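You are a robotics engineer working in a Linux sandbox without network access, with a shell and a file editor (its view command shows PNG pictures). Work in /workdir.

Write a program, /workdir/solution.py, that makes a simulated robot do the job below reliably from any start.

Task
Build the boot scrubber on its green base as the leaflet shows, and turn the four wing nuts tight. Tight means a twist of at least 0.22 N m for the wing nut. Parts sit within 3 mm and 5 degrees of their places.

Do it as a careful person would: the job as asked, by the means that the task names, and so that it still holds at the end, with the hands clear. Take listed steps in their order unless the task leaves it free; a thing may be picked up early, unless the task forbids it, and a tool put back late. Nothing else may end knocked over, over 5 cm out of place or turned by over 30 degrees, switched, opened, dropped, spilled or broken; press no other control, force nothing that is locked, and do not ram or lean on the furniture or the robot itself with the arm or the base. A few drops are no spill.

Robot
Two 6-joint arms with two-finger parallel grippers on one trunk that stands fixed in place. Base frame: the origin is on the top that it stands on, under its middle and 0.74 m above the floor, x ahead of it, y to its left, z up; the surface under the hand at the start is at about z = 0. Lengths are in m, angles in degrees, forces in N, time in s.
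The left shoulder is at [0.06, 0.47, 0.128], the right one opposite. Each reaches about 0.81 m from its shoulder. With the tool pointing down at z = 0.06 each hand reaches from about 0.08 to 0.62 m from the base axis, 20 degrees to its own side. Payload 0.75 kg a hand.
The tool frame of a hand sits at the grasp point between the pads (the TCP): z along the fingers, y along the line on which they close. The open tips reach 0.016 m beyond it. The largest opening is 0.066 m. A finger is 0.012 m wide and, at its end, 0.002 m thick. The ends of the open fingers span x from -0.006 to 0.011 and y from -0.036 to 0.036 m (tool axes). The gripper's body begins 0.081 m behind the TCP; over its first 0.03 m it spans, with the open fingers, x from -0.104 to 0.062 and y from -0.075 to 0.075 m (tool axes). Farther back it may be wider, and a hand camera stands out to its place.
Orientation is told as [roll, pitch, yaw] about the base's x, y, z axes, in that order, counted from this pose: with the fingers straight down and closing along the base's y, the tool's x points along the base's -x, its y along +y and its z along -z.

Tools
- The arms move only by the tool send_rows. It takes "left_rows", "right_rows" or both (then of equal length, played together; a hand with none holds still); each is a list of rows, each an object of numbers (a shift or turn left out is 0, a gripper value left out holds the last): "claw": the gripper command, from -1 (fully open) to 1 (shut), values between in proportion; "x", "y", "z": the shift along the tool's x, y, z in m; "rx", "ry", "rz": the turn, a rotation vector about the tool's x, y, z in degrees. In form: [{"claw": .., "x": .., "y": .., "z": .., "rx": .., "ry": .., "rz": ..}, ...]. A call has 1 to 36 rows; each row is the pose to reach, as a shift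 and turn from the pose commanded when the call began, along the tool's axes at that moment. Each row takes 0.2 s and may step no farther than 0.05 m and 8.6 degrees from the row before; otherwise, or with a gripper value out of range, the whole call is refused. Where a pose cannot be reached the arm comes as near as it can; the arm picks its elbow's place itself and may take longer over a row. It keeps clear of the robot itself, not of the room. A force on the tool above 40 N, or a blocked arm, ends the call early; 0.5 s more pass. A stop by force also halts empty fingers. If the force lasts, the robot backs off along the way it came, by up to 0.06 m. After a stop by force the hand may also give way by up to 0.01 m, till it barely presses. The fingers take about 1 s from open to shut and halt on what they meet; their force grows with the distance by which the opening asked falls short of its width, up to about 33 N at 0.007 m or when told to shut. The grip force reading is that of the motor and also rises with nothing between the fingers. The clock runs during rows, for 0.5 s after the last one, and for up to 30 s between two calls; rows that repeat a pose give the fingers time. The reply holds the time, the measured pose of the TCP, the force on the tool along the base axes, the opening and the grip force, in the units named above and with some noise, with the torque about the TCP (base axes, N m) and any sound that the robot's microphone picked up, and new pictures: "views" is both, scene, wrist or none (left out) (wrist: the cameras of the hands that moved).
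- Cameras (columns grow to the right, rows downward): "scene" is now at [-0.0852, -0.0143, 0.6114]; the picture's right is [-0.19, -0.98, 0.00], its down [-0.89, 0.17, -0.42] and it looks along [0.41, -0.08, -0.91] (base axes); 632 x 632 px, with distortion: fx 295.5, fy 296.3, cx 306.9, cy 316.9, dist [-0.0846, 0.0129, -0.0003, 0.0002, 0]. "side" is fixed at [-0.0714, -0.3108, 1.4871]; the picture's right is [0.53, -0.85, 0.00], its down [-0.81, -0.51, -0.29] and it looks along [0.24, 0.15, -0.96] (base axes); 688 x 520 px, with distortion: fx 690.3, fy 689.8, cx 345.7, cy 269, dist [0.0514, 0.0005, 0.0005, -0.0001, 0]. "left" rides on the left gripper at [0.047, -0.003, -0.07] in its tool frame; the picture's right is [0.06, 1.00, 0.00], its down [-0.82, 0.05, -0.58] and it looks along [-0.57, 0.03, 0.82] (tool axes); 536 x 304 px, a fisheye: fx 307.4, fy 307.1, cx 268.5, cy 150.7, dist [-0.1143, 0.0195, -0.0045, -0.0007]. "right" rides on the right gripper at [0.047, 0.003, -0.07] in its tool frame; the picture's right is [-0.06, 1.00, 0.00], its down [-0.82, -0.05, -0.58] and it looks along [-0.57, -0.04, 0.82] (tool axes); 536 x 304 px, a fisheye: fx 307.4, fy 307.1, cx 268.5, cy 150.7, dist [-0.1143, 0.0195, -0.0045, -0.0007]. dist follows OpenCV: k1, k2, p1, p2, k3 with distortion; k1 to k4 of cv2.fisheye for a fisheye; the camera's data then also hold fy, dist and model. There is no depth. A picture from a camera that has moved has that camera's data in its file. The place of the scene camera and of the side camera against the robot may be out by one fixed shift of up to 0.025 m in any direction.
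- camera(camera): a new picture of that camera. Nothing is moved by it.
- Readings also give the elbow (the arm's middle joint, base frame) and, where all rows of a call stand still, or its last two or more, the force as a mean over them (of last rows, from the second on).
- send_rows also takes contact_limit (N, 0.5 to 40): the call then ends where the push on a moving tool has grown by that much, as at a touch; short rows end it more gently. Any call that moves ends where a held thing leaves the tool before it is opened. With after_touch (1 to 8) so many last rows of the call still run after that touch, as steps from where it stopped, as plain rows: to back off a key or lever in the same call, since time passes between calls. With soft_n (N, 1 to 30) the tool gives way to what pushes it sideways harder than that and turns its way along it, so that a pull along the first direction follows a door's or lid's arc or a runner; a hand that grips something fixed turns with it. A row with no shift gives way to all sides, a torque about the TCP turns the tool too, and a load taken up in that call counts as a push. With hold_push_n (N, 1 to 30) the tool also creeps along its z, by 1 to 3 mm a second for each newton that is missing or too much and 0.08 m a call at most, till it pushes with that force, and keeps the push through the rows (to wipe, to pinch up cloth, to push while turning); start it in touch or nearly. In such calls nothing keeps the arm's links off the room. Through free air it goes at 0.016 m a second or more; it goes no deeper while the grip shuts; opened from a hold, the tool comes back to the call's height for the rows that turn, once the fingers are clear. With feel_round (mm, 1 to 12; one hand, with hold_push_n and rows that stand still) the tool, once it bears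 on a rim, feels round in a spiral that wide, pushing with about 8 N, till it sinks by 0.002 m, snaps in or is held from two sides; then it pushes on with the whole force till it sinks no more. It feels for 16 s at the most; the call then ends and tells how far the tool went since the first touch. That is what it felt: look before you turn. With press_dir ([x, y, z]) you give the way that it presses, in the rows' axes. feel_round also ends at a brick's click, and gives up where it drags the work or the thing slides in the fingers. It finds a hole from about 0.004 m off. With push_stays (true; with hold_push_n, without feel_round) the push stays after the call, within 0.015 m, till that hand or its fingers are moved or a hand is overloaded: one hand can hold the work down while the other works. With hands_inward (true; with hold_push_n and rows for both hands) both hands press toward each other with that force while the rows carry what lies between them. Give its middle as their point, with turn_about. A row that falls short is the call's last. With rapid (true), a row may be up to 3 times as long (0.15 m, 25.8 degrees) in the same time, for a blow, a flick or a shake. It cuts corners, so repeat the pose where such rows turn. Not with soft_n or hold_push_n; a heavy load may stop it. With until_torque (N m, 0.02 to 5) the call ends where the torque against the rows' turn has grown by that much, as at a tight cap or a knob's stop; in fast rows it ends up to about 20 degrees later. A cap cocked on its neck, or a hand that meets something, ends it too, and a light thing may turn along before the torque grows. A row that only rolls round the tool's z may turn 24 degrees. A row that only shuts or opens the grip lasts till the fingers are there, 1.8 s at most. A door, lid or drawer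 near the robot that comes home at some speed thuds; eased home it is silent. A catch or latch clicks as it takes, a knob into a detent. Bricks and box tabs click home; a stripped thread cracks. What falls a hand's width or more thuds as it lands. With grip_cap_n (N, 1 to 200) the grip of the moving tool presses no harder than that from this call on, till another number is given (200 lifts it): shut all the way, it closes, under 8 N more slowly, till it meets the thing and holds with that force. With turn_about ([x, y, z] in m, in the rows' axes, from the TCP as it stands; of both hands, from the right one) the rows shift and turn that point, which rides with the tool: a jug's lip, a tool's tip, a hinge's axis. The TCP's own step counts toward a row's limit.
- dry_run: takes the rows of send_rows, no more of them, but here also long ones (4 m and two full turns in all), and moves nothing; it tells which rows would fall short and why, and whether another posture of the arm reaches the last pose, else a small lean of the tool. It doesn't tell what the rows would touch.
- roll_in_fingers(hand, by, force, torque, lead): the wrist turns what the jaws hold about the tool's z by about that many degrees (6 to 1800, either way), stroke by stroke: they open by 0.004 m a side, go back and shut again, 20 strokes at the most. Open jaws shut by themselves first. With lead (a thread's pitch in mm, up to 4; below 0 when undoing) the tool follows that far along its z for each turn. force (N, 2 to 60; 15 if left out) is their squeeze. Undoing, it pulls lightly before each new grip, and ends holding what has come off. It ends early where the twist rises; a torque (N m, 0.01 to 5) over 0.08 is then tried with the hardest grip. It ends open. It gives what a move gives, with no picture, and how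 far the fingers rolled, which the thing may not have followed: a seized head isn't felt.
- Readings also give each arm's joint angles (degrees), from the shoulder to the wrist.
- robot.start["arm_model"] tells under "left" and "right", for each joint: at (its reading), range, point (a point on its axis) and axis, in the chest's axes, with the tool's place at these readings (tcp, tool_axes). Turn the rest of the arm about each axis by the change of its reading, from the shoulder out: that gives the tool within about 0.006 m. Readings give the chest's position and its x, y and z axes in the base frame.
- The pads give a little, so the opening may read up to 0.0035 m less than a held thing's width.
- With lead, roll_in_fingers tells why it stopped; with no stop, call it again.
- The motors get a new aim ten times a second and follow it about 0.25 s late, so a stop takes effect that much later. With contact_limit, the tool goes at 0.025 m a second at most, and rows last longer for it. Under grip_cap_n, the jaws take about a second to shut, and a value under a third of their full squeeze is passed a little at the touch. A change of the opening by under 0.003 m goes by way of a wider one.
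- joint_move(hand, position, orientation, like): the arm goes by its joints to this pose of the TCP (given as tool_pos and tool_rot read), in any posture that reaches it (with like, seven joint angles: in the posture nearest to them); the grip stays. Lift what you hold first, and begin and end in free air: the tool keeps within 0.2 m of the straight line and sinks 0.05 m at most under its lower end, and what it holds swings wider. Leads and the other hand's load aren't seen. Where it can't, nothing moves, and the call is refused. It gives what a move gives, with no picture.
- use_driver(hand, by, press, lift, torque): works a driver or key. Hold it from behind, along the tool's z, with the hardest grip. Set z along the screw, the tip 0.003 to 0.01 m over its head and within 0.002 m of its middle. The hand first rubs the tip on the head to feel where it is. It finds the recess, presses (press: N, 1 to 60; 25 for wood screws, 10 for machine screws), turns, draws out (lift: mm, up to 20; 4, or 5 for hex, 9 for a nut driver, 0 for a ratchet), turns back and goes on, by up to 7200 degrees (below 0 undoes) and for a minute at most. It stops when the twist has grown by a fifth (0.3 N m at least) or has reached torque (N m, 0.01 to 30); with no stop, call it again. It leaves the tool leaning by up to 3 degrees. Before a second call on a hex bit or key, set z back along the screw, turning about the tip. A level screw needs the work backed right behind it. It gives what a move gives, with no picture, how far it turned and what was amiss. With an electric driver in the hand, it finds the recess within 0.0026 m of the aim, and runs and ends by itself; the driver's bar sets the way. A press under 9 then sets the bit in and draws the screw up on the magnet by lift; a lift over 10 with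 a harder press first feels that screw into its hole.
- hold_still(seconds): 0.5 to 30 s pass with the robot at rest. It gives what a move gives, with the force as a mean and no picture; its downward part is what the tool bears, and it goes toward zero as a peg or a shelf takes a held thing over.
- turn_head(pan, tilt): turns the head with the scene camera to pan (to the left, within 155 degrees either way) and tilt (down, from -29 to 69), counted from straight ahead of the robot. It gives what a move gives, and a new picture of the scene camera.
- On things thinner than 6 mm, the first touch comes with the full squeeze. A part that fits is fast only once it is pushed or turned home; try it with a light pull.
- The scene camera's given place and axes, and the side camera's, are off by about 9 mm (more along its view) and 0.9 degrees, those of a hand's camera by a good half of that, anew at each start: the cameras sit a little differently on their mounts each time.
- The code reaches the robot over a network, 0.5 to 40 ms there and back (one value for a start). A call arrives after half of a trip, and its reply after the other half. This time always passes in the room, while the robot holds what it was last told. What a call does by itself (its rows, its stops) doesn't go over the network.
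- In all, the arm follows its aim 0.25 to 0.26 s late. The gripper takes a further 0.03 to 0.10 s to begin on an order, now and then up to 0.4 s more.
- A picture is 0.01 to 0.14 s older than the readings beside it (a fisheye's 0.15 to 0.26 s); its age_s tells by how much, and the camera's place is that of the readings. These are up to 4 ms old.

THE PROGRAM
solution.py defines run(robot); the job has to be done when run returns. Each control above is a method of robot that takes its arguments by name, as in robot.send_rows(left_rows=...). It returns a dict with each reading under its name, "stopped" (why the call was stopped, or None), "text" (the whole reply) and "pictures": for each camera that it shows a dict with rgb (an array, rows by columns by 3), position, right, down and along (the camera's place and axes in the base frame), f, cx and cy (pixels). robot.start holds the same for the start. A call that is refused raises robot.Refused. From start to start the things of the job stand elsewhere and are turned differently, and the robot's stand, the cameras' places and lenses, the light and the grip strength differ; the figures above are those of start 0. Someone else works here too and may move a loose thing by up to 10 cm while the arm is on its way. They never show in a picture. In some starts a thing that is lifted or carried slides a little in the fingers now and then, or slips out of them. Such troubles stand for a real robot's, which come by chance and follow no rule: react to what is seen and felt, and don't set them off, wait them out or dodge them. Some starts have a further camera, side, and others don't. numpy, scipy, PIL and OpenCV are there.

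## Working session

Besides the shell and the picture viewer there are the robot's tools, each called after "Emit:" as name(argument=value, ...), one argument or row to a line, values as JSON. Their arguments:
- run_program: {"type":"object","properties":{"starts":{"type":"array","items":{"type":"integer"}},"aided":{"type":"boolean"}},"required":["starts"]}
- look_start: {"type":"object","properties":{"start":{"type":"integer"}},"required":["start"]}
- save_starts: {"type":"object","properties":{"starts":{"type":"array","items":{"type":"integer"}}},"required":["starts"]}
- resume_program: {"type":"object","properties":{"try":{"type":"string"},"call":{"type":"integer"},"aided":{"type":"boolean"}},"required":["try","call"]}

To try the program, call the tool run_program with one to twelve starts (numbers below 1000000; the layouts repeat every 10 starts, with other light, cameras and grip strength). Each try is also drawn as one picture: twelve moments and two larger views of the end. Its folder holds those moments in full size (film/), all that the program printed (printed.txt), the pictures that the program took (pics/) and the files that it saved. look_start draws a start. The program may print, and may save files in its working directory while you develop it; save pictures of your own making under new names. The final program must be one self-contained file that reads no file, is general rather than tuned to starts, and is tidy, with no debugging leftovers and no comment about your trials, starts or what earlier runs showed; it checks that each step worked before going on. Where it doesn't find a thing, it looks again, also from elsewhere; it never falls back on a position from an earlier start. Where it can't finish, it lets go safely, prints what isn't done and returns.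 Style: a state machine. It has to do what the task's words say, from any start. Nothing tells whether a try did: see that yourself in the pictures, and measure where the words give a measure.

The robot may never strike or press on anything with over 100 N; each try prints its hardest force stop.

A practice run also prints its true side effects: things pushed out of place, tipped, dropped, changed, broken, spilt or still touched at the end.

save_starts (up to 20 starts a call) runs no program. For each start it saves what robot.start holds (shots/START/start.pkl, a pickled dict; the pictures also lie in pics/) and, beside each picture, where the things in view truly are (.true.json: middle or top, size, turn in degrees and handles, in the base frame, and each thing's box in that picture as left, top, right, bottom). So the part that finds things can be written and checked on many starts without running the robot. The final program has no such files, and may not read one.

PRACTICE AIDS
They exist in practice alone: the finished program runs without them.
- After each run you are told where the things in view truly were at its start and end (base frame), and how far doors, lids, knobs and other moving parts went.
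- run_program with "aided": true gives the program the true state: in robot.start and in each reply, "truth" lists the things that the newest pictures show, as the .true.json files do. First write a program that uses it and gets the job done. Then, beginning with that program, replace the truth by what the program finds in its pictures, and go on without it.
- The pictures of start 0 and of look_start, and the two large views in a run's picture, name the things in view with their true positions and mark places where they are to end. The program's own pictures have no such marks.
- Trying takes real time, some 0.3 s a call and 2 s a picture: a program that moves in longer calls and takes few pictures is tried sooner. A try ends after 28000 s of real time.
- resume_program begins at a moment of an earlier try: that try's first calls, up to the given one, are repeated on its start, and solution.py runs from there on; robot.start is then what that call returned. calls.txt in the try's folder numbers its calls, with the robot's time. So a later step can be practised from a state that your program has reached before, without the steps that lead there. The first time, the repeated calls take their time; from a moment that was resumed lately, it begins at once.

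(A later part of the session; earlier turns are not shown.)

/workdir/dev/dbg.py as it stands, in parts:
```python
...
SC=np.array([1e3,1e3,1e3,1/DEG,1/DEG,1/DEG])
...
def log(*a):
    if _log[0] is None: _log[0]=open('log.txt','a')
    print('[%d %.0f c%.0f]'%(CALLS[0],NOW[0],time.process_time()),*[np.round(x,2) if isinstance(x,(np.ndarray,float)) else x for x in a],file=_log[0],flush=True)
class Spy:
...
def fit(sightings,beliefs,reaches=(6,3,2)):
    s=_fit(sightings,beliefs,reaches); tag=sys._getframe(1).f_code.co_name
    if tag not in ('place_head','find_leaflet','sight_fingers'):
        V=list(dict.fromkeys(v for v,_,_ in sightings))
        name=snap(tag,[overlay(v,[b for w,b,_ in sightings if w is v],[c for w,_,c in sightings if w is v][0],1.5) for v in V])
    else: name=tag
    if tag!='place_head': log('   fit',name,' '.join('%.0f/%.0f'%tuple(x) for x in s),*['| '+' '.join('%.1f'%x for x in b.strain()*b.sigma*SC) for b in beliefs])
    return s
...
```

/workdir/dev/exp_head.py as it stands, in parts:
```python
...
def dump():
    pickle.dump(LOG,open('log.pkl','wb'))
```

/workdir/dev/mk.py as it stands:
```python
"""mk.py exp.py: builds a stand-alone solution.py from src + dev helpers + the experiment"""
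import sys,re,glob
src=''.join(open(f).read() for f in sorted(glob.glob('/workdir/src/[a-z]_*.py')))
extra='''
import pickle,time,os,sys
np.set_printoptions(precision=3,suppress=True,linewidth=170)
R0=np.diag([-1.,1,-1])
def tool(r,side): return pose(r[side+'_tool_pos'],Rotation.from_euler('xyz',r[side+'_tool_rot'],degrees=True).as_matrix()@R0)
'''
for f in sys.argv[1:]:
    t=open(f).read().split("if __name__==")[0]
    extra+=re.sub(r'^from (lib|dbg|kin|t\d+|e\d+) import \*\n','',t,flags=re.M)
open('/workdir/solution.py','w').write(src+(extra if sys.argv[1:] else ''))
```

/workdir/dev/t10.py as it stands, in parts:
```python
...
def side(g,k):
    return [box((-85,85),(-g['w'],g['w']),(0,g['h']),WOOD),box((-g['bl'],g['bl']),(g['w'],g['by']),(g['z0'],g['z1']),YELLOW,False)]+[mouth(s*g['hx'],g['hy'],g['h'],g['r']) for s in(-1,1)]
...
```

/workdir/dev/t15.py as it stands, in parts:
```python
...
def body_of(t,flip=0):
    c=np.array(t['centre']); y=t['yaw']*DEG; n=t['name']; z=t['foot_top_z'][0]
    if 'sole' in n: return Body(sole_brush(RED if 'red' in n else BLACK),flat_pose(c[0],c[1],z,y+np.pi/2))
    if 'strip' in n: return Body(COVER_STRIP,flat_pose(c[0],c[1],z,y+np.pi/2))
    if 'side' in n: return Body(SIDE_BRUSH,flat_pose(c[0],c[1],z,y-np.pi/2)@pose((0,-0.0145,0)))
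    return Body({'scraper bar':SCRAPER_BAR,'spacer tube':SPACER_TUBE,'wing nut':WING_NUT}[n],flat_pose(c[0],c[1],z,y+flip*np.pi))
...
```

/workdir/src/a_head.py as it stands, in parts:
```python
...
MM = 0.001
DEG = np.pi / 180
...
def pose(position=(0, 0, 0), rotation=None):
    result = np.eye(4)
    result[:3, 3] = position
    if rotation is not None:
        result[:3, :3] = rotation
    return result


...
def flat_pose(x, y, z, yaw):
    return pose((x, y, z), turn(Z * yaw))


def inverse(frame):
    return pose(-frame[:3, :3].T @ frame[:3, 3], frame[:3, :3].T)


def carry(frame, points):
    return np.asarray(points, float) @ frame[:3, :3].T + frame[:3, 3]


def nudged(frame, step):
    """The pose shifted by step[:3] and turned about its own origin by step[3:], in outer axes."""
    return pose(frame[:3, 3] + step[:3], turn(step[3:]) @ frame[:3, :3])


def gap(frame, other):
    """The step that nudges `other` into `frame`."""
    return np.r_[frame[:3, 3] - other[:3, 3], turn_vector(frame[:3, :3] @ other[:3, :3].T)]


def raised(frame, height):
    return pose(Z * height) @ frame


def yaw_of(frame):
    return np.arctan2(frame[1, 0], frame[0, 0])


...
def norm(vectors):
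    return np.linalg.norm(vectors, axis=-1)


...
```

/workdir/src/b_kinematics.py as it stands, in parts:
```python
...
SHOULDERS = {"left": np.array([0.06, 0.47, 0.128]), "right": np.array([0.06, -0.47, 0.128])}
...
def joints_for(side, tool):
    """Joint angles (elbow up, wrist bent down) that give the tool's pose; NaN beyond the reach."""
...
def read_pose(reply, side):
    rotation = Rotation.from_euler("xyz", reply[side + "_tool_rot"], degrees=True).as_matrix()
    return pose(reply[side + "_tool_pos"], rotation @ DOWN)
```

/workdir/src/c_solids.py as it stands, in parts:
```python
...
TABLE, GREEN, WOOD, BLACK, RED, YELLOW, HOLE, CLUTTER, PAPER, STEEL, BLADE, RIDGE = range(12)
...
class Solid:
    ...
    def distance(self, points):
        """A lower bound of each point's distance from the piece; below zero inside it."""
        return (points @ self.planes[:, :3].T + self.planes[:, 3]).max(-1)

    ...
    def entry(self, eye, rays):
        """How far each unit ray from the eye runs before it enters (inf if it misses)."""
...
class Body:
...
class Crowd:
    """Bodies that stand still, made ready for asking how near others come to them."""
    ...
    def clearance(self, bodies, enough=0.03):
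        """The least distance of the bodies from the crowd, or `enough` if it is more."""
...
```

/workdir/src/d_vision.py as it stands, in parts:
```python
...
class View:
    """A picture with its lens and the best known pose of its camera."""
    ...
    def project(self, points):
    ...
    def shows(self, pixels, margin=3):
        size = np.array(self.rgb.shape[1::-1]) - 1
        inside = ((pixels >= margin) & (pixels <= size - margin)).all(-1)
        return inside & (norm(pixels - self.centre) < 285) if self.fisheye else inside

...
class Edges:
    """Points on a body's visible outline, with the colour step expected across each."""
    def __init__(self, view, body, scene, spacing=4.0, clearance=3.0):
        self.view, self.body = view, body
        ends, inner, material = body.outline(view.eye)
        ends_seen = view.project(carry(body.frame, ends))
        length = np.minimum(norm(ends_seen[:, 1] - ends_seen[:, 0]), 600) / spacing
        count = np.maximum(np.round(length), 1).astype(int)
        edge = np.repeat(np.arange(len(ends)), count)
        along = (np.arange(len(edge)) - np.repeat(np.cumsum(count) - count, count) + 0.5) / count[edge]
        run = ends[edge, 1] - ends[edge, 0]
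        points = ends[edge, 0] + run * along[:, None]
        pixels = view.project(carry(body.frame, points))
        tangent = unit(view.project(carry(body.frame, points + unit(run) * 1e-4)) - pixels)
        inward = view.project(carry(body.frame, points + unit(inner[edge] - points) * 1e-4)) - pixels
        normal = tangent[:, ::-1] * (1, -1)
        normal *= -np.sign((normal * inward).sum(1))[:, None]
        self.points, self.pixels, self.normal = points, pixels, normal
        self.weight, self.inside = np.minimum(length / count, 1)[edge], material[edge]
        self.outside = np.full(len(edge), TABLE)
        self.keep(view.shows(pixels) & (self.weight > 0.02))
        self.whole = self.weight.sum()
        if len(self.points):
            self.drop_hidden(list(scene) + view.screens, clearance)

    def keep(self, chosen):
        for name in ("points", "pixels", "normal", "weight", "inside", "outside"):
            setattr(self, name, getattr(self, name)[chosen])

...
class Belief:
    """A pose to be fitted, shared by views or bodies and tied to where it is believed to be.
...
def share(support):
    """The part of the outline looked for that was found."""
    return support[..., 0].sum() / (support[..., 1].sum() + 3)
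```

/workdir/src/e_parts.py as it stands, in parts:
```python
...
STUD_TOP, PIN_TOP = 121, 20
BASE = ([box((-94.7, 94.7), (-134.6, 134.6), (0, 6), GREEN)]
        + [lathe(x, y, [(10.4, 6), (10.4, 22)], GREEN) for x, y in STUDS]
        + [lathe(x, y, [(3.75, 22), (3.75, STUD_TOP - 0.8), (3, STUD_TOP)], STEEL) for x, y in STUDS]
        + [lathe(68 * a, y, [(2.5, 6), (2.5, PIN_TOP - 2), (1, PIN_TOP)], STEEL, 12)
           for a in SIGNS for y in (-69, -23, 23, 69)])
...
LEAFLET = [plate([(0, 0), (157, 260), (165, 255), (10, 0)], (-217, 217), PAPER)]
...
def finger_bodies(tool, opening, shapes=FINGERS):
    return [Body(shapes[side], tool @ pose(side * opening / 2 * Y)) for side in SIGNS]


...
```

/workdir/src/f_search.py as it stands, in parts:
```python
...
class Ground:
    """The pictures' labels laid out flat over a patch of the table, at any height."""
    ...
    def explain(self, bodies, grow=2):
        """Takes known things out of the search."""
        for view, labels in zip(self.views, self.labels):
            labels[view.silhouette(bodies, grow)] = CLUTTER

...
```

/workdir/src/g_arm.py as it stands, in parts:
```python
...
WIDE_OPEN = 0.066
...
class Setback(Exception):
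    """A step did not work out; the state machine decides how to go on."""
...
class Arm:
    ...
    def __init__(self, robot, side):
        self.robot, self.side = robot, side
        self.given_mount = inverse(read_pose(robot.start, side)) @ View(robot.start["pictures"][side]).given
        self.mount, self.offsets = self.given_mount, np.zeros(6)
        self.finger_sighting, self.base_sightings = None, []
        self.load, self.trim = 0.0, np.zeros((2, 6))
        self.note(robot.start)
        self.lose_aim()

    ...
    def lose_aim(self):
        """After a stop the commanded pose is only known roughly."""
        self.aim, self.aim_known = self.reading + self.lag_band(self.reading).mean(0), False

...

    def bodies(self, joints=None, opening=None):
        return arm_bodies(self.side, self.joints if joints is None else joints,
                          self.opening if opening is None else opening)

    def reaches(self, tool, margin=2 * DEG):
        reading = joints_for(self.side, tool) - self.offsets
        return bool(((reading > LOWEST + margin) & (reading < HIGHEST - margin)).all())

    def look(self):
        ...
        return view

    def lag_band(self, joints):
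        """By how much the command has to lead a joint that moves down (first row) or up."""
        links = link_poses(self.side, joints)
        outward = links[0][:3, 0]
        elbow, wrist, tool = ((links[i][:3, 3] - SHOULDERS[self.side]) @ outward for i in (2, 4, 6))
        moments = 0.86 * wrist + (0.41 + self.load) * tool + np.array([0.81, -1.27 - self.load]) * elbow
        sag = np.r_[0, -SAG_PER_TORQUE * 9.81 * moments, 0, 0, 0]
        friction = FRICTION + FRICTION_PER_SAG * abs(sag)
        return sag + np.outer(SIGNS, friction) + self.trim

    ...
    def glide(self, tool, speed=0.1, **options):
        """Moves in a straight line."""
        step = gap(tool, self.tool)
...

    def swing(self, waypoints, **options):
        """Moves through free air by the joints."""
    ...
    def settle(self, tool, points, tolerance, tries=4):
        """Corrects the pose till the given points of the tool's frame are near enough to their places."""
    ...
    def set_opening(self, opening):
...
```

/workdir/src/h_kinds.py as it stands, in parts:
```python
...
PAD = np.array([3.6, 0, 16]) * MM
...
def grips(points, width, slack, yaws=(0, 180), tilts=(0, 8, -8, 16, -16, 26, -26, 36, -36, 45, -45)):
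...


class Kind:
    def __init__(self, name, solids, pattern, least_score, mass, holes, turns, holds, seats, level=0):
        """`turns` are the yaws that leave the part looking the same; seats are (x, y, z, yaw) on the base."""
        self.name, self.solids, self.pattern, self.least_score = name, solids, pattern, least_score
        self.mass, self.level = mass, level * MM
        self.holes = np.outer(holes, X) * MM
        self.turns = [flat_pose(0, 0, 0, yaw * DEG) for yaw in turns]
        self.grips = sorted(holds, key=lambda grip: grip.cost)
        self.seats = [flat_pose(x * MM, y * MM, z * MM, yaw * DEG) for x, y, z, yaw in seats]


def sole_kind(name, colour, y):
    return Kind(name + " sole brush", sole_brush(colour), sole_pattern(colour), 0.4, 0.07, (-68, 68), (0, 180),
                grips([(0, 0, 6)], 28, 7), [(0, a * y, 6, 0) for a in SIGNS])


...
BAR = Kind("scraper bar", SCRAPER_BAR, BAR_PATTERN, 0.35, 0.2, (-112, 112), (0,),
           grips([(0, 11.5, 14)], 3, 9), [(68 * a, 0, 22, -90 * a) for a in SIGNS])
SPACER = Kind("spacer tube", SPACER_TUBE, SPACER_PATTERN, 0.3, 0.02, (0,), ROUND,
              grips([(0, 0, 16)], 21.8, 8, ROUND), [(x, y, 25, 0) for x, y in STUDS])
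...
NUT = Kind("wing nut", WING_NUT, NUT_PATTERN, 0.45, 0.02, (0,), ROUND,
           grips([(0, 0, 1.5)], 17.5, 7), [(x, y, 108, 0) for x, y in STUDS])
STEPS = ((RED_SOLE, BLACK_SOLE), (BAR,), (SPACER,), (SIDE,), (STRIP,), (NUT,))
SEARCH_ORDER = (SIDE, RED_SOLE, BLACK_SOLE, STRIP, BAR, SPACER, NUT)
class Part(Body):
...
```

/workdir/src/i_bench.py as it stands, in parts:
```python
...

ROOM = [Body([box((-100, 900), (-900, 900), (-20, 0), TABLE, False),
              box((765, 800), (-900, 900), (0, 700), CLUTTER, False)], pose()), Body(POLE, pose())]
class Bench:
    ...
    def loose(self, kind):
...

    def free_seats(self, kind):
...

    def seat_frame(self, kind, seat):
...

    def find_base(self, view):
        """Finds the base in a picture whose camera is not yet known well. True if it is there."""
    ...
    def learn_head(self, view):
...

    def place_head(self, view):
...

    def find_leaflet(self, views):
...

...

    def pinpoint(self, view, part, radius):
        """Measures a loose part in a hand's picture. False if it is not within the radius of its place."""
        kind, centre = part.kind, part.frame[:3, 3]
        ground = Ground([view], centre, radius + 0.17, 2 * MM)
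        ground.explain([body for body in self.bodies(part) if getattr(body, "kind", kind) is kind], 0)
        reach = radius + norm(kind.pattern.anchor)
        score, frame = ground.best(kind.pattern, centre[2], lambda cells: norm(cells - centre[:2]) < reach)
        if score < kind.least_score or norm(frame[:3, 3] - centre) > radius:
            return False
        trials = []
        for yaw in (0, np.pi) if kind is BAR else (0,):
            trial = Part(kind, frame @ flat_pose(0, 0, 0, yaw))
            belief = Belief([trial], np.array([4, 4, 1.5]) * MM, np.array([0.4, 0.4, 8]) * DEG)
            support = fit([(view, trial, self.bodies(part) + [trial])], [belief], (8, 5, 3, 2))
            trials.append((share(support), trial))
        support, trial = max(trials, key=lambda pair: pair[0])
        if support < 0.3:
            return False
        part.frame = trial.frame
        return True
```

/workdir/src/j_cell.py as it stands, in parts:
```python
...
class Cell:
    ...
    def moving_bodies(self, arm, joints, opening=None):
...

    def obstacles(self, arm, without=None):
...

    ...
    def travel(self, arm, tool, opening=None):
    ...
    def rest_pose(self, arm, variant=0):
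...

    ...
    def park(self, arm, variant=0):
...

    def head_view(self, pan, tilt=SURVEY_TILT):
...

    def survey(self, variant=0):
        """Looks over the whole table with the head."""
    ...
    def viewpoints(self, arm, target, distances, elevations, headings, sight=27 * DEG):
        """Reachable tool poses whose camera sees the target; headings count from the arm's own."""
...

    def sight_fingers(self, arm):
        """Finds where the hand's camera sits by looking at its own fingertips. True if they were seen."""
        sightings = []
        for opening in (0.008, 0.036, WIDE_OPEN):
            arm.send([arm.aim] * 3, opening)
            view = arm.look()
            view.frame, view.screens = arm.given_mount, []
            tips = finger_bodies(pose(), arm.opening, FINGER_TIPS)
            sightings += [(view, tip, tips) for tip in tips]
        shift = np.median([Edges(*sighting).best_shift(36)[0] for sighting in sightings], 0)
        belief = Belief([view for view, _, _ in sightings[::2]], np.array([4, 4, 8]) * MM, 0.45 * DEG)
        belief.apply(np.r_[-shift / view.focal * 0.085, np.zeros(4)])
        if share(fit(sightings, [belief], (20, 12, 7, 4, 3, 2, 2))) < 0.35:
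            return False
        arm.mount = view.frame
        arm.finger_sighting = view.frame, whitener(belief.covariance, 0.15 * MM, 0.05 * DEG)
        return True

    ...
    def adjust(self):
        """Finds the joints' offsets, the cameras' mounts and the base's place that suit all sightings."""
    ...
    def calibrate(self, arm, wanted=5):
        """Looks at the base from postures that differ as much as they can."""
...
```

View /workdir/v/m.png

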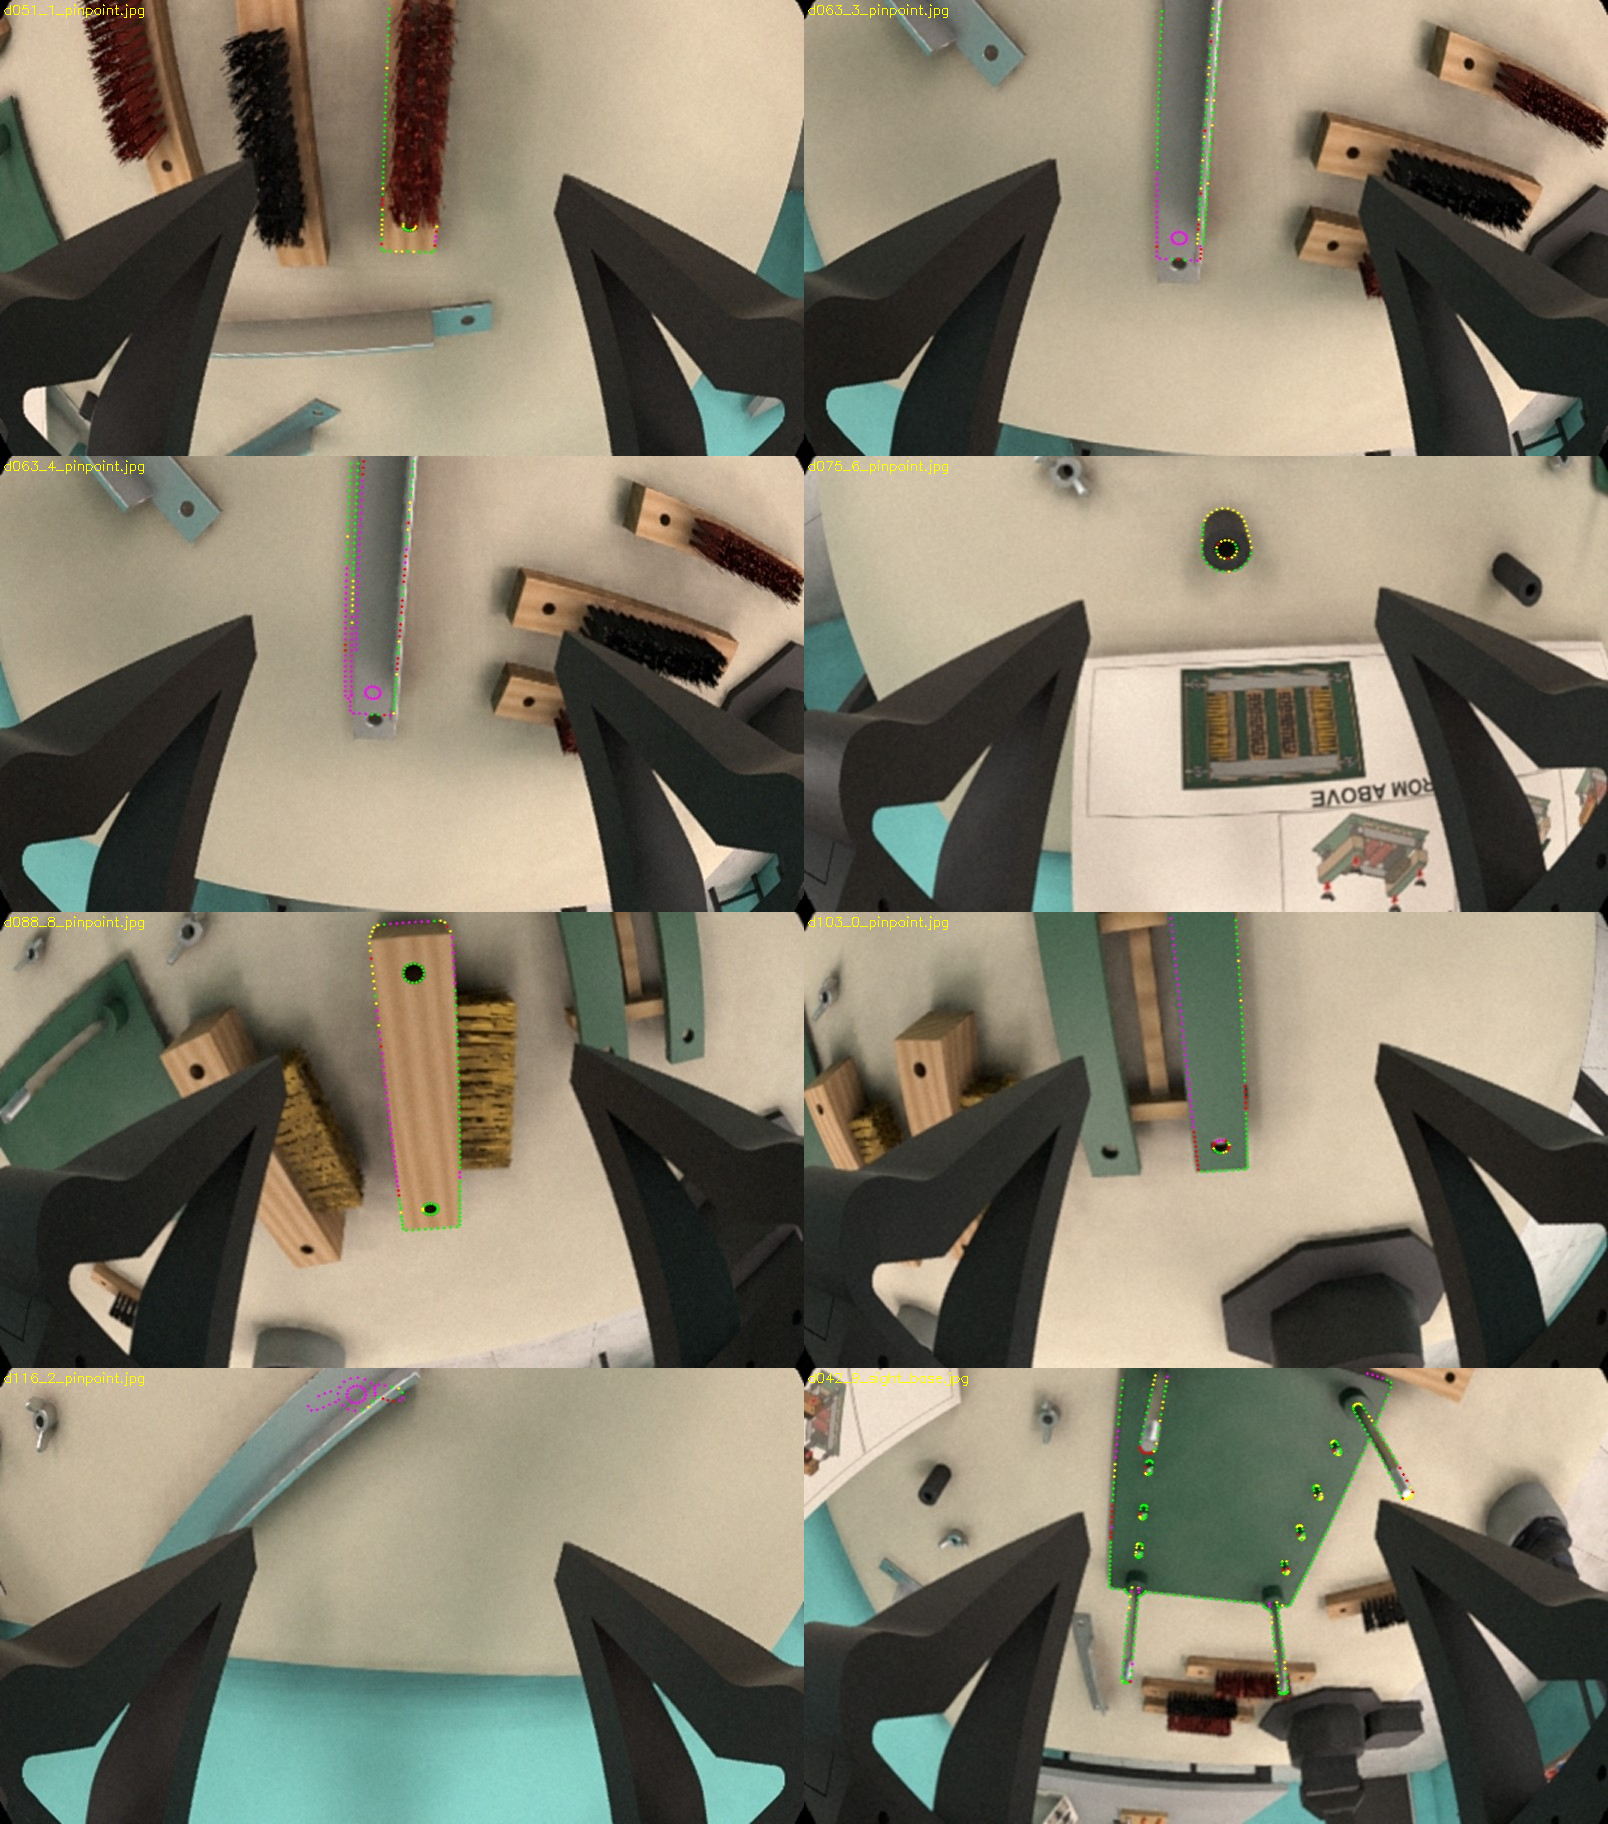

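```bash
cd /workdir; python3 - <<'E'
s=open('src/d_vision.py').read()
s=s.replace('''        self.keep(view.shows(pixels) & (self.weight > 0.02))
        self.whole = self.weight.sum()
''','''        self.whole = self.weight.sum()
        self.keep(view.shows(pixels) & (self.weight > 0.02))
''')
open('src/d_vision.py','w').write(s)

s=open('src/g_arm.py').read()
s=s.replace('''        self.given_mount = inverse(read_pose(robot.start, side)) @ View(robot.start["pictures"][side]).given
''','''        self.lens = View(robot.start["pictures"][side])
        self.given_mount = inverse(read_pose(robot.start, side)) @ self.lens.given
''')
s=s.replace('''    def lag_band(''','''    def imagine(self, tool):
        """The camera as it would stand with the open hand at a pose; its picture is not to be used."""
        self.lens.frame, self.lens.screens = tool @ self.mount, finger_bodies(tool, WIDE_OPEN)
        return self.lens

    def lag_band(''')
s=s.replace('''    def bodies(self, joints=None''','''    def effort(self, tool, start=None):
        """Roughly the seconds that the way to a pose takes."""
        change = abs(joints_for(self.side, tool) - (self.joints if start is None else start))
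        return (change / DEG / (20, 20, 20, 30, 30, 30)).max()

    def bodies(self, joints=None''')
s=s.replace('''        reading = joints_for(self.side, tool) - self.offsets
''','''        reading = joints_for(self.side, tool) - self.offsets
''')
open('src/g_arm.py','w').write(s)

s=open('src/i_bench.py').read()
s=s.replace("(-20, 0), TABLE","(-23, -3), TABLE")
a=s.index("    def pinpoint")
s=s[:a]+'''    def pinpoint(self, view, part, radius):
        """Measures a loose part in a hand's picture. False if it is not within the radius of its place."""
        kind, centre = part.kind, part.frame[:3, 3]
        ground = Ground([view], centre, radius + 0.17, 2 * MM)
        ground.explain([body for body in self.bodies(part) if getattr(body, "kind", kind) is kind], 0)
        reach = radius + norm(kind.pattern.anchor)
        trials = []
        for level in {0, kind.level}:
            score, frame = ground.best(kind.pattern, level, lambda cells: norm(cells - centre[:2]) < reach)
            if score < kind.least_score or norm(frame[:2, 3] - centre[:2]) > radius:
                continue
            for yaw in (0, np.pi) if kind is BAR else (0,):
                trial = Part(kind, frame @ flat_pose(0, 0, 0, yaw))
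                belief = Belief([trial], np.array([4, 4, 1]) * MM, np.array([0.3, 0.3, 8]) * DEG)
                support = fit([(view, trial, self.bodies(part) + [trial])], [belief], (8, 5, 3, 2))
                trials.append((share(support), trial))
        support, trial = max(trials, key=lambda pair: pair[0], default=(0, None))
        if support >= 0.3:
            part.frame = trial.frame
        return support >= 0.3

    def free_spots(self):
        """Places on the table that are clear of all known things, with the room around each."""
        spots = np.array(list(itertools.product(np.arange(0.08, 0.5, 0.02), np.arange(-0.4, 0.41, 0.025), [0.0])))
        room = np.full(len(spots), np.inf)
        for solid, back, wire in Crowd(self.bodies() + ROOM[1:]).pieces:
            room = np.minimum(room, solid.distance(carry(back, spots + Z * max(wire[:, 2].min(), 0))))
        return spots[room > 0.035], room[room > 0.035]


'''
open('src/i_bench.py','w').write(s)

s=open('src/j_cell.py').read()
s=s.replace('''    def sight_fingers(''','''    def go_and_see(self, arm, body, scene, distances, elevations, keep_off=(), then=None):
        """Takes the hand's camera to where it sees as much of the body's outline as it can."""
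        corners = body.corners()
        target = (corners.min(0) + corners.max(0)) / 2
        tools = [tool for sight in (18, 31)
                 for tool in self.viewpoints(arm, target, distances, elevations, range(-120, 121, 24), sight * DEG)]
        promises = []
        for tool in tools + [arm.tool]:
            view = arm.imagine(tool)
            pixels = view.project(corners)
            if view.shows(pixels, 14).all():
                delay = arm.effort(tool) + (0 if then is None else arm.effort(tool, joints_for(arm.side, then)))
                promises.append((np.sqrt(norm(np.ptp(pixels, axis=0))) * np.exp(-delay / 30), tool))
        fixed, moving = Crowd(self.obstacles(arm)), Crowd(keep_off)
        merits = []
        for promise, tool in sorted(promises, key=lambda pair: -pair[0]):
            bodies = self.moving_bodies(arm, joints_for(arm.side, tool), WIDE_OPEN)
            if min(moving.clearance(bodies, 0.035) - 0.015, fixed.clearance(bodies, 0.02)) > 0.019:
                edges = Edges(arm.imagine(tool), body, scene, 8)
                merits.append((promise * (edges.weight.sum() / edges.whole) ** 2, tool))
                if len(merits) >= 16:
                    break
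        for _, tool in sorted(merits, key=lambda pair: -pair[0])[:3]:
            if arm.effort(tool) < 0.01 and arm.opening > WIDE_OPEN - 3 * MM:
                return True
            route = self.route(arm, joints_for(arm.side, tool), WIDE_OPEN)
            if route is not None:
                return not arm.swing(route, opening=WIDE_OPEN)
        return False

    def sight_fingers(''')
open('src/j_cell.py','w').write(s)

s=open('src/h_kinds.py').read()
s=s.replace("grips([(0, 0, 6)], 28, 7)","grips([(0, 0, 7)], 28, 7)")
s=s.replace('''        self.turns = [''','''        self.peg = (PIN_TOP if seats[0][2] < PIN_TOP else STUD_TOP) * MM
        self.turns = [''')
open('src/h_kinds.py','w').write(s)
E
cat > src/k_plan.py <<'E'
# ---------------------------------------------------------------- choosing the next move

class Move:
    """One arm takes a part with a grip to a target pose: a seat on the base, or a spot on the table."""

    def __init__(self, arm, part, grip, target, seat=None):
        self.arm, self.part, self.grip, self.target, self.seat = arm, part, grip, target, seat


def backed_off(tool, distance=0.055):
    return tool @ pose(-Z * distance)


def release_opening(grip):
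    return grip.width + 4 * MM


class Planner:
    def __init__(self, cell):
        self.cell, self.bench = cell, cell.bench

    def hand_room(self, arm, crowd, tools, opening):
        """The least room that the hand has at the poses; below zero if one is out of reach."""
        if not all(map(arm.reaches, tools)):
            return -1.0
        return min(crowd.clearance(arm.bodies(joints_for(arm.side, tool), opening)[3:], 8 * MM) for tool in tools)

    def can_take(self, arm, crowd, frame, grip):
        tool = frame @ grip.tool
        return self.hand_room(arm, crowd, [tool, backed_off(tool)], grip.opening) > 2.5 * MM

    def hover_height(self, kind, target):
        """How far over its seat a part is brought before it is lowered."""
        return max(kind.peg, 0.05) + 0.012 - target[2, 3]

    def seatings(self, arm, kind, grip, crowd):
        """Where the arm can set a part held with the grip: (cost, seat, target), best first."""
        found = []
        for seat, spin in itertools.product(self.bench.free_seats(kind), kind.turns):
            target = self.bench.seat_frame(kind, seat) @ spin
            tools = [raised(target @ grip.tool, height) for height in (0, self.hover_height(kind, target))]
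            if arm.reaches(tools[0]) and arm.reaches(raised(tools[1], 0.01)):
                joints = joints_for(arm.side, tools[1])
                stretch = max(0, 45 * DEG - joints[2]) / (10 * DEG)
                found.append((stretch + abs(joints[5]) / (90 * DEG), seat, target, tools))
        for cost, seat, target, tools in sorted(found, key=lambda entry: entry[0]):
            room = self.hand_room(arm, crowd, tools, release_opening(grip))
            if room > (3 * MM if len(kind.turns) > 2 else 0):
                return cost, seat, target
        return None

    def direct_grips(self, kind):
        return [grip for grip in kind.grips if grip.tilt <= (0 if kind is NUT else 17 * DEG)]

    def direct(self, parts, arms):
        """The best move that takes one of the parts straight to a seat, or None."""
        best = (np.inf, None)
        for part, arm in itertools.product(parts, arms):
            crowd = Crowd(self.cell.obstacles(arm, part))
            for grip in self.direct_grips(part.kind):
                tool = part.frame @ grip.tool
                if grip.cost >= best[0] or not arm.reaches(tool):
                    continue
                cost = grip.cost + abs(joints_for(arm.side, tool)[5]) / (150 * DEG)
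                if cost < best[0] and self.can_take(arm, crowd, part.frame, grip):
                    seating = self.seatings(arm, part.kind, grip, crowd)
                    if seating and cost + seating[0] < best[0]:
                        best = cost + seating[0], Move(arm, part, grip, seating[2], seating[1])
        return best[1]

    def spot_for(self, arm, part, grip, onward=True):
        """A pose on the table where the arm can put the part, and from where it can go on to a seat."""
        crowds = {each: Crowd(self.cell.obstacles(each, part)) for each in self.cell.arms}
        things = Crowd(self.bench.bodies(part) + ROOM[1:] + [each.bodies()[0] for each in self.cell.arms])
        takers = [(each, hold) for each in self.cell.arms for hold in self.direct_grips(part.kind)[:12]
                  if onward and self.seatings(each, part.kind, hold, crowds[each])]
        spots, room = self.bench.free_spots()
        stretch = [norm(spots - SHOULDERS[each.side]) for each in {arm, *(each for each, _ in takers[:1])}]
        cost = np.maximum(np.max(stretch, 0), 0.42) + 0.2 * norm(spots - part.frame[:3, 3]) - np.minimum(room, 0.08)
        for spot in spots[np.argsort(cost)[:70]]:
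            frames = [flat_pose(*spot, yaw) for yaw in np.arange(0, 360, 22.5) * DEG]
            frames = [frame for frame in frames if arm.reaches(frame @ grip.tool, 5 * DEG)]
            for frame in sorted(frames, key=lambda frame: abs(joints_for(arm.side, frame @ grip.tool)[3:] * (1, 0, 1)).sum()):
                if (things.clearance([Body(part.solids, frame)], 0.02) >= 0.018
                        and self.can_take(arm, crowds[arm], frame, grip)
                        and (not onward or any(each.reaches(frame @ hold.tool, 9 * DEG)
                                               and self.can_take(each, crowds[each], frame, hold)
                                               for each, hold in takers))):
                    return frame
        return None

    def relay(self, parts, arms):
        """A move that brings one of the parts to a better place on the table, or None."""
        takes = [(grip.cost + abs(joints_for(arm.side, part.frame @ grip.tool)[5]) / (150 * DEG), arm, part, grip)
                 for part, arm in itertools.product(parts, arms) for grip in part.kind.grips
                 if arm.reaches(part.frame @ grip.tool)]
        crowds = {(arm, part): Crowd(self.cell.obstacles(arm, part)) for part in parts for arm in arms}
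        possible = (take[1:] for take in sorted(takes, key=lambda take: take[0])
                    if self.can_take(take[1], crowds[take[1:3]], take[2].frame, take[3]))
        for arm, part, grip in itertools.islice(possible, 4):
            target = self.spot_for(arm, part, grip)
            if target is not None:
                return Move(arm, part, grip, target)
        return None

    def best_move(self, parts, arms):
        return self.direct(parts, arms) or self.relay(parts, arms)


E
cat > src/m_job.py <<'E'
# ---------------------------------------------------------------- the job, as a state machine

class Builder:
    """Each state is a method that does one step, checks it and returns the next state."""

    def __init__(self, robot):
        self.cell = Cell(robot)
        self.bench, self.arms, self.planner = self.cell.bench, self.cell.arms, Planner(self.cell)
        self.move, self.stock_step = None, None

    def run(self):
        state = self.get_ready
        while state:
            try:
                state = state()
            except Setback as setback:
                self.trouble = setback
                state = self.recover

    def get_ready(self):
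        cell, bench = self.cell, self.bench
        for arm in self.arms:
            cell.park(arm)
            if not cell.sight_fingers(arm):
                raise Setback("the fingers were not seen")
        views = [cell.head_view(pan) for pan in (0, -38)]
        if not bench.find_base(views[0]):
            raise Setback("the base was not found")
        seen = inverse(bench.base.frame) @ views[0].frame
        bench.learn_head(views[0])
        bench.place_head(views[1])
        bench.find_leaflet(views)
        for arm in self.arms:
            if not cell.calibrate(arm):
                raise Setback("the arm could not be calibrated")
        cell.adjust()
        views[0].frame, bench.leaflet = bench.base.frame @ seen, []
        bench.learn_head(views[0])
        cell.survey()
        return self.choose

    def choose(self):
        kinds = next((step for step in STEPS if any(map(self.bench.free_seats, step))), None)
        if kinds is None:
            return self.finish
        if kinds != self.stock_step and (NUT in kinds or SPACER in kinds or BAR in kinds):
            self.cell.survey()
        self.stock_step = kinds
        parts = [part for kind in kinds for part in self.bench.loose(kind)]
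        self.move = self.planner.best_move(parts, self.arms)
        if self.move is None:
            raise Setback("no part can be taken")
        return self.inspect

    def inspect(self):
        """Measures the chosen part with the hand that is to take it."""
        arm, part = self.move.arm, self.move.part
        size = np.ptp(part.corners(), axis=0).max()
        distances = (0.16, 0.2, 0.25) if size < 0.1 else (0.2, 0.25, 0.3, 0.35)
        other = self.cell.other(arm)
        if Crowd(other.bodies()).clearance([part], 0.25) < 0.25:
            self.cell.park(other)
        if not self.cell.go_and_see(arm, part, self.bench.bodies(), distances, (48, 62, 76),
                                    other.bodies(), part.frame @ self.move.grip.tool):
            raise Setback("no view of the " + part.kind.name)
        if not self.bench.pinpoint(arm.look(), part, 0.03):
            raise Setback("the %s is not where it was" % part.kind.name)
        self.move = self.planner.best_move([part], [arm])
        return self.grasp if self.move else self.choose

    def grasp(self):
        arm, part, grip = self.move.arm, self.move.part, self.move.grip
        tool = part.frame @ grip.tool
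        self.cell.travel(arm, backed_off(tool), grip.opening)
        arm.glide(backed_off(tool, 0.04), 0.05)
        arm.settle(backed_off(tool, 0.04), PAD[None], 1.5 * MM)
        if arm.glide(backed_off(tool, 0.005), 0.03, contact_limit=14):
            raise Setback("the fingers met something")
        arm.glide(tool, 0.015)
        if arm.settle(tool, PAD[None], 0.9 * MM, 2) > 2 * MM:
            raise Setback("the fingers did not get down")
        arm.set_opening(0)
        self.check_hold()
        slip = gap(inverse(tool) @ arm.tool, pose()) * (1, 0, 1, 0, 1, 0)
        self.cell.held[arm] = part, inverse(grip.tool @ nudged(pose(), slip))
        arm.load = part.kind.mass
        arm.glide(raised(backed_off(tool, 0.05), 0.015), 0.06)
        self.check_hold()
        return self.lay_down if self.move.seat is None else self.bring

    def check_hold(self):
        if not -min(4.5 * MM, 0.6 * self.move.grip.width) < self.move.arm.opening - self.move.grip.width < 2.5 * MM:
            raise Setback("the %s is not held as it should be" % self.move.part.kind.name)

    def tool_for(self, height):
        """The tool's pose that has the held part at the given height over its target."""
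        return raised(self.move.target, height) @ inverse(self.cell.held[self.move.arm][1])

    def follow_hand(self):
        """Notes where the held part is now; returns its step from the target."""
        part, in_hand = self.cell.held[self.move.arm]
        part.frame = self.move.arm.tool @ in_hand
        return gap(part.frame, self.move.target)

    def let_go(self, opening):
        arm = self.move.arm
        self.follow_hand()
        del self.cell.held[arm]
        arm.set_opening(opening)
        arm.load = 0.0

    def lay_down(self):
        arm = self.move.arm
        self.cell.travel(arm, self.tool_for(0.06))
        self.check_hold()
        arm.glide(self.tool_for(0.006), 0.05)
        arm.glide(self.tool_for(-0.001), 0.015, free=False)
        self.let_go(self.move.grip.opening)
        self.move.part.frame = self.move.target
        arm.glide(backed_off(arm.tool, 0.06), 0.08)
        return self.choose

    def bring(self):
        arm, part, target = self.move.arm, self.move.part, self.move.target
        hover = self.planner.hover_height(part.kind, target)
        self.cell.travel(arm, self.tool_for(hover + 0.01))
        arm.glide(self.tool_for(hover), 0.03)
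        self.check_hold()
        self.follow_hand()
        way = [body for height in (0, hover)
               for body in arm.bodies(joints_for(arm.side, self.tool_for(height)), WIDE_OPEN)[2:]]
        self.watching = self.cell.go_and_see(self.cell.other(arm), part, self.bench.bodies() + arm.bodies(),
                                             (0.2, 0.25, 0.3, 0.36, 0.44), (16, 28, 40), way + [part])
        return self.align

    def measure_held(self):
        """Measures the held part against the base with both hands' cameras."""
        arm, part, base = self.move.arm, self.move.part, self.bench.base
        views = [arm.look()] + [self.cell.other(arm).look()] * self.watching
        self.follow_hand()
        hand = arm.bodies()
        views[0].screens = []
        scene = self.bench.bodies() + hand
        pad = arm.tool @ pose(PAD - Z * 4 * MM)
        fit([(view, base, scene) for view in views[1:]], [Belief(views[1:], 1 * MM, 0.2 * DEG)], (3, 2)) if self.watching else None
        beliefs = [Belief([views[0], part, *hand], 0.8 * MM, 0.2 * DEG, pad),
                   Belief([part], np.array([3, 0.3, 2]) * MM, np.array([0.5, 3, 0.3]) * DEG, pad),
                   *(Belief([view], 0.5 * MM, 0.1 * DEG) for view in views[1:])]
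        support = fit([(view, body, scene) for view in views for body in (part, base)], beliefs, (7, 4, 3, 2))
        self.cell.held[arm] = part, inverse(arm.tool) @ part.frame
        return share(support[::2])

    def align(self):
        if self.measure_held() < 0.25:
            raise Setback("the held part was not seen")
        return self.insert

    def insert(self):
        arm, part, target = self.move.arm, self.move.part, self.move.target
        top = part.kind.peg + self.bench.base.frame[2, 3] - target[2, 3]
        holes = carry(self.cell.held[arm][1], part.kind.holes)
        arm.glide(self.tool_for(top + 0.006), 0.025)
        arm.glide(self.tool_for(top + 0.004), 0.01)
        arm.glide(self.tool_for(top + 0.002), 0.01)
        arm.settle(self.tool_for(top + 0.002), holes, 0.6 * MM, 5)
        if part.kind is NUT:
            return self.screw
        arm.glide(self.tool_for(top - 0.007), 0.008, free=False)
        self.measure_held()
        miss = carry(part.frame, part.kind.holes) - carry(raised(target, top), part.kind.holes)
        if miss[:, 2].max() > -2.5 * MM:
            arm.glide(self.tool_for(top + 0.01), 0.02)
            return self.align
        return self.lower

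    def lower(self):
        arm = self.move.arm
        if arm.glide(self.tool_for(0.003), 0.03, free=False, contact_limit=12):
            raise Setback("the part stuck on its way down")
        arm.glide(self.tool_for(-0.0015), 0.01, free=False)
        self.let_go(release_opening(self.move.grip))
        arm.glide(raised(arm.tool, self.planner.hover_height(self.move.part.kind, self.move.target) + 0.01), 0.06)
        return self.verify

    def verify(self):
        arm, part, base = self.move.arm, self.move.part, self.bench.base
        views = [arm.look()] + [self.cell.other(arm).look()] * self.watching
        part.frame = self.move.target
        scene = self.bench.bodies() + arm.bodies()
        beliefs = [Belief([part], 2 * MM, 1.5 * DEG), *(Belief([view], 0.7 * MM, 0.15 * DEG) for view in views)]
        support = fit([(view, body, scene) for view in views for body in (part, base)], beliefs, (5, 3, 2))
        miss = gap(part.frame, self.move.target)
        part.seat, part.frame = self.move.seat, self.move.target
        return self.choose

    def screw(self):
        return None

    def recover(self):
        print(self.trouble)
        return None

    def finish(self):
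        for arm in self.arms:
            self.cell.park(arm)
        return None


def run(robot):
    Builder(robot).run()
E
cat >> dev/dbg.py <<'E'
def save_state(b):
    c=b.cell; B=b.bench
    pickle.dump(dict(arms=[(a.offsets,a.mount,a.trim,a.finger_sighting,a.base_sightings) for a in b.arms],base=B.base.frame,leaf=[l.frame for l in B.leaflet],head=(B.head_shift,B.head_turn),
        parts=[(p.kind.name,p.frame,p.seat) for p in B.parts],step=None if b.stock_step is None else STEPS.index(b.stock_step),calls=CALLS[0]),open('state_%d.pkl'%CALLS[0],'wb'))
def load_state(b,path):
    S=pickle.load(open(path,'rb')); B=b.bench; CALLS[0]=S['calls']
    for a,s in zip(b.arms,S['arms']): a.offsets,a.mount,a.trim,a.finger_sighting,a.base_sightings=s; a.lose_aim()
    B.base=Body(BASE,S['base']); B.leaflet=[Body(LEAFLET,f) for f in S['leaf']]; B.head_shift,B.head_turn=S['head']; B.parts=[]
    for n,f,seat in S['parts']:
        p=Part([k for k in SEARCH_ORDER if k.name==n][0],f); p.seat=seat; B.parts.append(p)
    b.stock_step=None if S['step'] is None else STEPS[S['step']]
def wrap_log(cls,name,after):
    f=getattr(cls,name)
    def g(self,*a,**k):
        r=f(self,*a,**k); after(self,r,*a,**k); return r
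    g.__name__=name; setattr(cls,name,g)
def _glide(arm,r,tool,*a,**k):
    if VERBOSE: log('     glide',arm.side[0],'z %.1f'%(tool[2,3]*1e3),'err',(gap(arm.tool,tool)*SC).round(1),'F',arm.reply[arm.side+'_wrist_force'],'o %.1f'%(arm.opening*1e3),r or '')
VERBOSE=True
wrap_log(Arm,'glide',_glide)
wrap_log(Cell,'survey',lambda c,r,*a,**k:log('stock',' '.join('%s(%d,%d)'%(p.kind.name[:3],*(p.frame[:2,3]*1e3)) for p in c.bench.parts if p.seat is None)))
wrap_log(Cell,'adjust',lambda c,r:log('adjust',r,c.bench.base.frame[:3,3]*1e3,yaw_of(c.bench.base.frame)/DEG))
wrap_log(Builder,'measure_held',lambda b,r:log('  held %.2f'%r,b.watching,'from target',(gap(b.move.part.frame,b.move.target)*SC).round(1),'in hand',(gap(inverse(b.move.grip.tool@b.cell.held[b.move.arm][1]),pose())*SC).round(1)))
def drive(robot,resume=None,until=None):
    import traceback
    robot=Spy(robot); t=time.time()
    if resume and 'left' not in robot.start.get('pictures',{}) or resume and 'right' not in robot.start['pictures'] or resume and 'left_tool_pos' not in robot.start:
        r=dict(robot._r.hold_still(seconds=0.5)); r['pictures']={s:robot._r.camera(camera=s)['pictures'][s] for s in SHOULDERS}; robot.start=r
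    b=Builder(robot); state=b.get_ready
    if resume: load_state(b,resume); CALLS[0]+=3; state=b.choose
    while state:
        name=state.__name__
        if name=='choose': save_state(b)
        if until and until(b,name): break
        m=b.move; log('==',name,*([m.arm.side,m.part.kind.name,'seat',m.seat,'tilt %.0f'%(m.grip.tilt/DEG),(m.target[:2,3]*1e3).round()] if name in('inspect','grasp') else []))
        try: state=state()
        except Setback as e: log('SETBACK',e); b.trouble=e; state=b.recover
        except Exception: log(traceback.format_exc()); print('CRASH'); break
    log('real %.0f'%(time.time()-t)); return b
E
cat > dev/e8.py <<'E'
from dbg import *
def run(robot): drive(robot)
E
cd dev; python3 mk.py dbg.py e8.py; python3 -c "import sys; sys.path.insert(0,'..'); import solution"
cat > t22.py <<'E'
# offline planner check on the true layouts
from t15 import *
BASES=[(.315,-.15),(.265,.1),(.315,-.05),(.315,.15),(.315,.05),(.315,.05),(.315,.15),(.315,.1),(.315,-.15),(.315,.05)]
LEAF=[(.562,-.422,1.3),(.515,-.239,2),(.563,-.358,2),(.569,-.205,-4),(.555,-.237,3.6),(.566,-.235,2.6),(.568,-.177,1.2),(.556,-.252,4.9),(.574,-.463,1.2),(.527,-.291,4.7)]
class R: pass
def layout(n):
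    r=R(); r.start=pickle.load(open('../shots/%d/start.pkl'%n,'rb')); b=Builder(r); B=b.bench
    B.base=Body(BASE,flat_pose(*BASES[n],0,0)); B.leaflet=[Body(LEAFLET,flat_pose(*LEAF[n][:2],0,LEAF[n][2]*DEG))]
    T={}
    for f in glob.glob('../shots/%d/pics/*.true.json'%n)+glob.glob('../shots/%d/pics/*.true.json'%(n+10)):
        j=json.load(open(f))
        for t in (j if isinstance(j,list) else j['things']): T[t['name'],round(t['centre'][0],2),round(t['centre'][1],2)]=t
    for t in T.values():
        k=[k for k in SEARCH_ORDER if k.name in t['name']]
        if k and all(norm(p.frame[:2,3]-body_of(t,1).frame[:2,3])>0.02 for p in B.parts): B.parts.append(Part(k[0],body_of(t,1).frame))
    for a in b.arms: a.reading=joints_for(a.side,b.cell.rest_pose(a))
    return b
if __name__=='__main__':
  for n in map(int,sys.argv[1:] or range(10)):
    b=layout(n); B=b.bench; out=[]; t0=time.time()
    for step in STEPS:
        for i in range(12):
            parts=[p for k in step for p in B.loose(k)]
            if not parts: break
            m=b.planner.best_move(parts,b.arms)
            if m is None:
                out.append('NONE%s'%[(p.kind.name[:3],*p.frame[:2,3].round(3).tolist(),round(yaw_of(p.frame)/DEG)) for p in parts])
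                for p in parts: p.seat=B.free_seats(p.kind)[0]; p.frame=B.seat_frame(p.kind,p.seat)
                break
            out.append('%s%s%s%s'%(m.part.kind.name[:3],m.arm.side[0].upper(),'%.0f'%(m.grip.tilt/DEG) if m.grip.tilt else '','' if m.seat is not None else '>(%.2f,%.2f)'%tuple(m.target[:2,3])))
            m.part.frame,m.part.seat=m.target,m.seat
    print(n,len(B.parts),'%.1fs'%(time.time()-t0),' '.join(out))
E
python3 t22.py
```

```text
0 16 5.0s blaR redR16 redL>(0.14,0.00) redR blaL>(0.14,0.00) blaR scrL>(0.14,0.00) scrR scrL>(0.14,0.00) scrR spaR spaR spaR spaR16 sidR sidR covR covR NONE[('win', 0.274, -0.673, -119), ('win', 0.44, -0.166, -82)]
1 16 5.8s blaL redL blaL redL scrL scrL spaR spaR spaL spaR>(0.12,0.00) spaL sidR sidR>(0.10,0.00) sidL covR covR>(0.10,0.00) covL NONE[('win', 0.405, 0.2, -31), ('win', 0.442, 0.072, 56)]
2 16 5.8s blaL redL redL>(0.14,0.00) redR NONE[('bla', 0.688, 0.126, 58)] scrL8 scrL>(0.14,0.00) scrR spaR spaR spaR8 spaR>(0.14,0.00) spaL sidR sidR>(0.14,0.00) sidL covR covR>(0.14,0.00) covL NONE[('win', 0.476, -0.349, 161), ('win', 0.42, -0.473, -144)]
3 16 6.3s redL blaL blaL redL scrL scrL spaR8 spaL16 spaR16 spaR>(0.14,0.00) spaL sidL sidR covR16 covR>(0.14,0.00) covL NONE[('win', 0.505, -0.068, -70), ('win', 0.382, -0.215, 180)]
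4 16 5.7s redL blaL redL blaL scrL scrL8 spaR spaL spaR spaL26>(0.40,0.28) spaL sidR sidR>(0.14,0.00) sidL covR covR>(0.14,0.00) covL NONE[('win', 0.576, 0.134, -173), ('win', 0.465, -0.007, -90)]
5 16 5.3s blaL redL redL blaL scrL scrL spaR8 spaL spaL16 spaL26>(0.14,0.00) spaR sidR sidR26>(0.14,0.00) sidL covR covR>(0.14,0.00) covL NONE[('win', 0.463, -0.076, 88), ('win', 0.47, 0.122, -87)]
6 16 6.2s blaL redL redL blaL8 scrL scrL8 spaR8 spaL16 spaR16 spaR>(0.14,0.00) spaL sidL8 sidR covR16 covR>(0.14,0.00) covL NONE[('win', 0.375, -0.366, 52), ('win', 0.488, -0.244, 135)]
7 16 5.7s redL blaL redL blaL scrL scrL spaR spaR8 spaL16 spaR>(0.14,0.00) spaL sidR NONE[('sid', 0.321, -0.071, 178)] covR covR>(0.14,0.00) covL NONE[('win', 0.489, 0.174, 80), ('win', 0.389, -0.177, -34)]
8 16 5.2s blaR8 blaL>(0.14,0.00) blaR redL>(0.14,0.00) redR redL>(0.14,0.00) redR scrL>(0.14,0.00) scrR NONE[('scr', 0.583, 0.052, 81)] spaR spaR spaR spaR8 sidR sidR covR covR NONE[('win', 0.439, -0.444, -4), ('win', 0.526, -0.115, -142)]
9 16 5.0s blaL redL blaL redL scrL scrL spaR spaR spaL8 spaL26>(0.40,0.28) spaL sidR sidR>(0.14,0.00) sidL covR covR>(0.14,0.00) covL NONE[('win', 0.492, 0.108, -135), ('win', 0.5, 0.059, -12)]
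```

```bash
cd /workdir; sed -i 's/if room > (3 \* MM if len(kind.turns) > 2 else 0):/if room > (3 * MM if kind is SPACER else 0):/' src/k_plan.py; cd dev; python3 mk.py dbg.py e8.py
```

```text
(no output)
```

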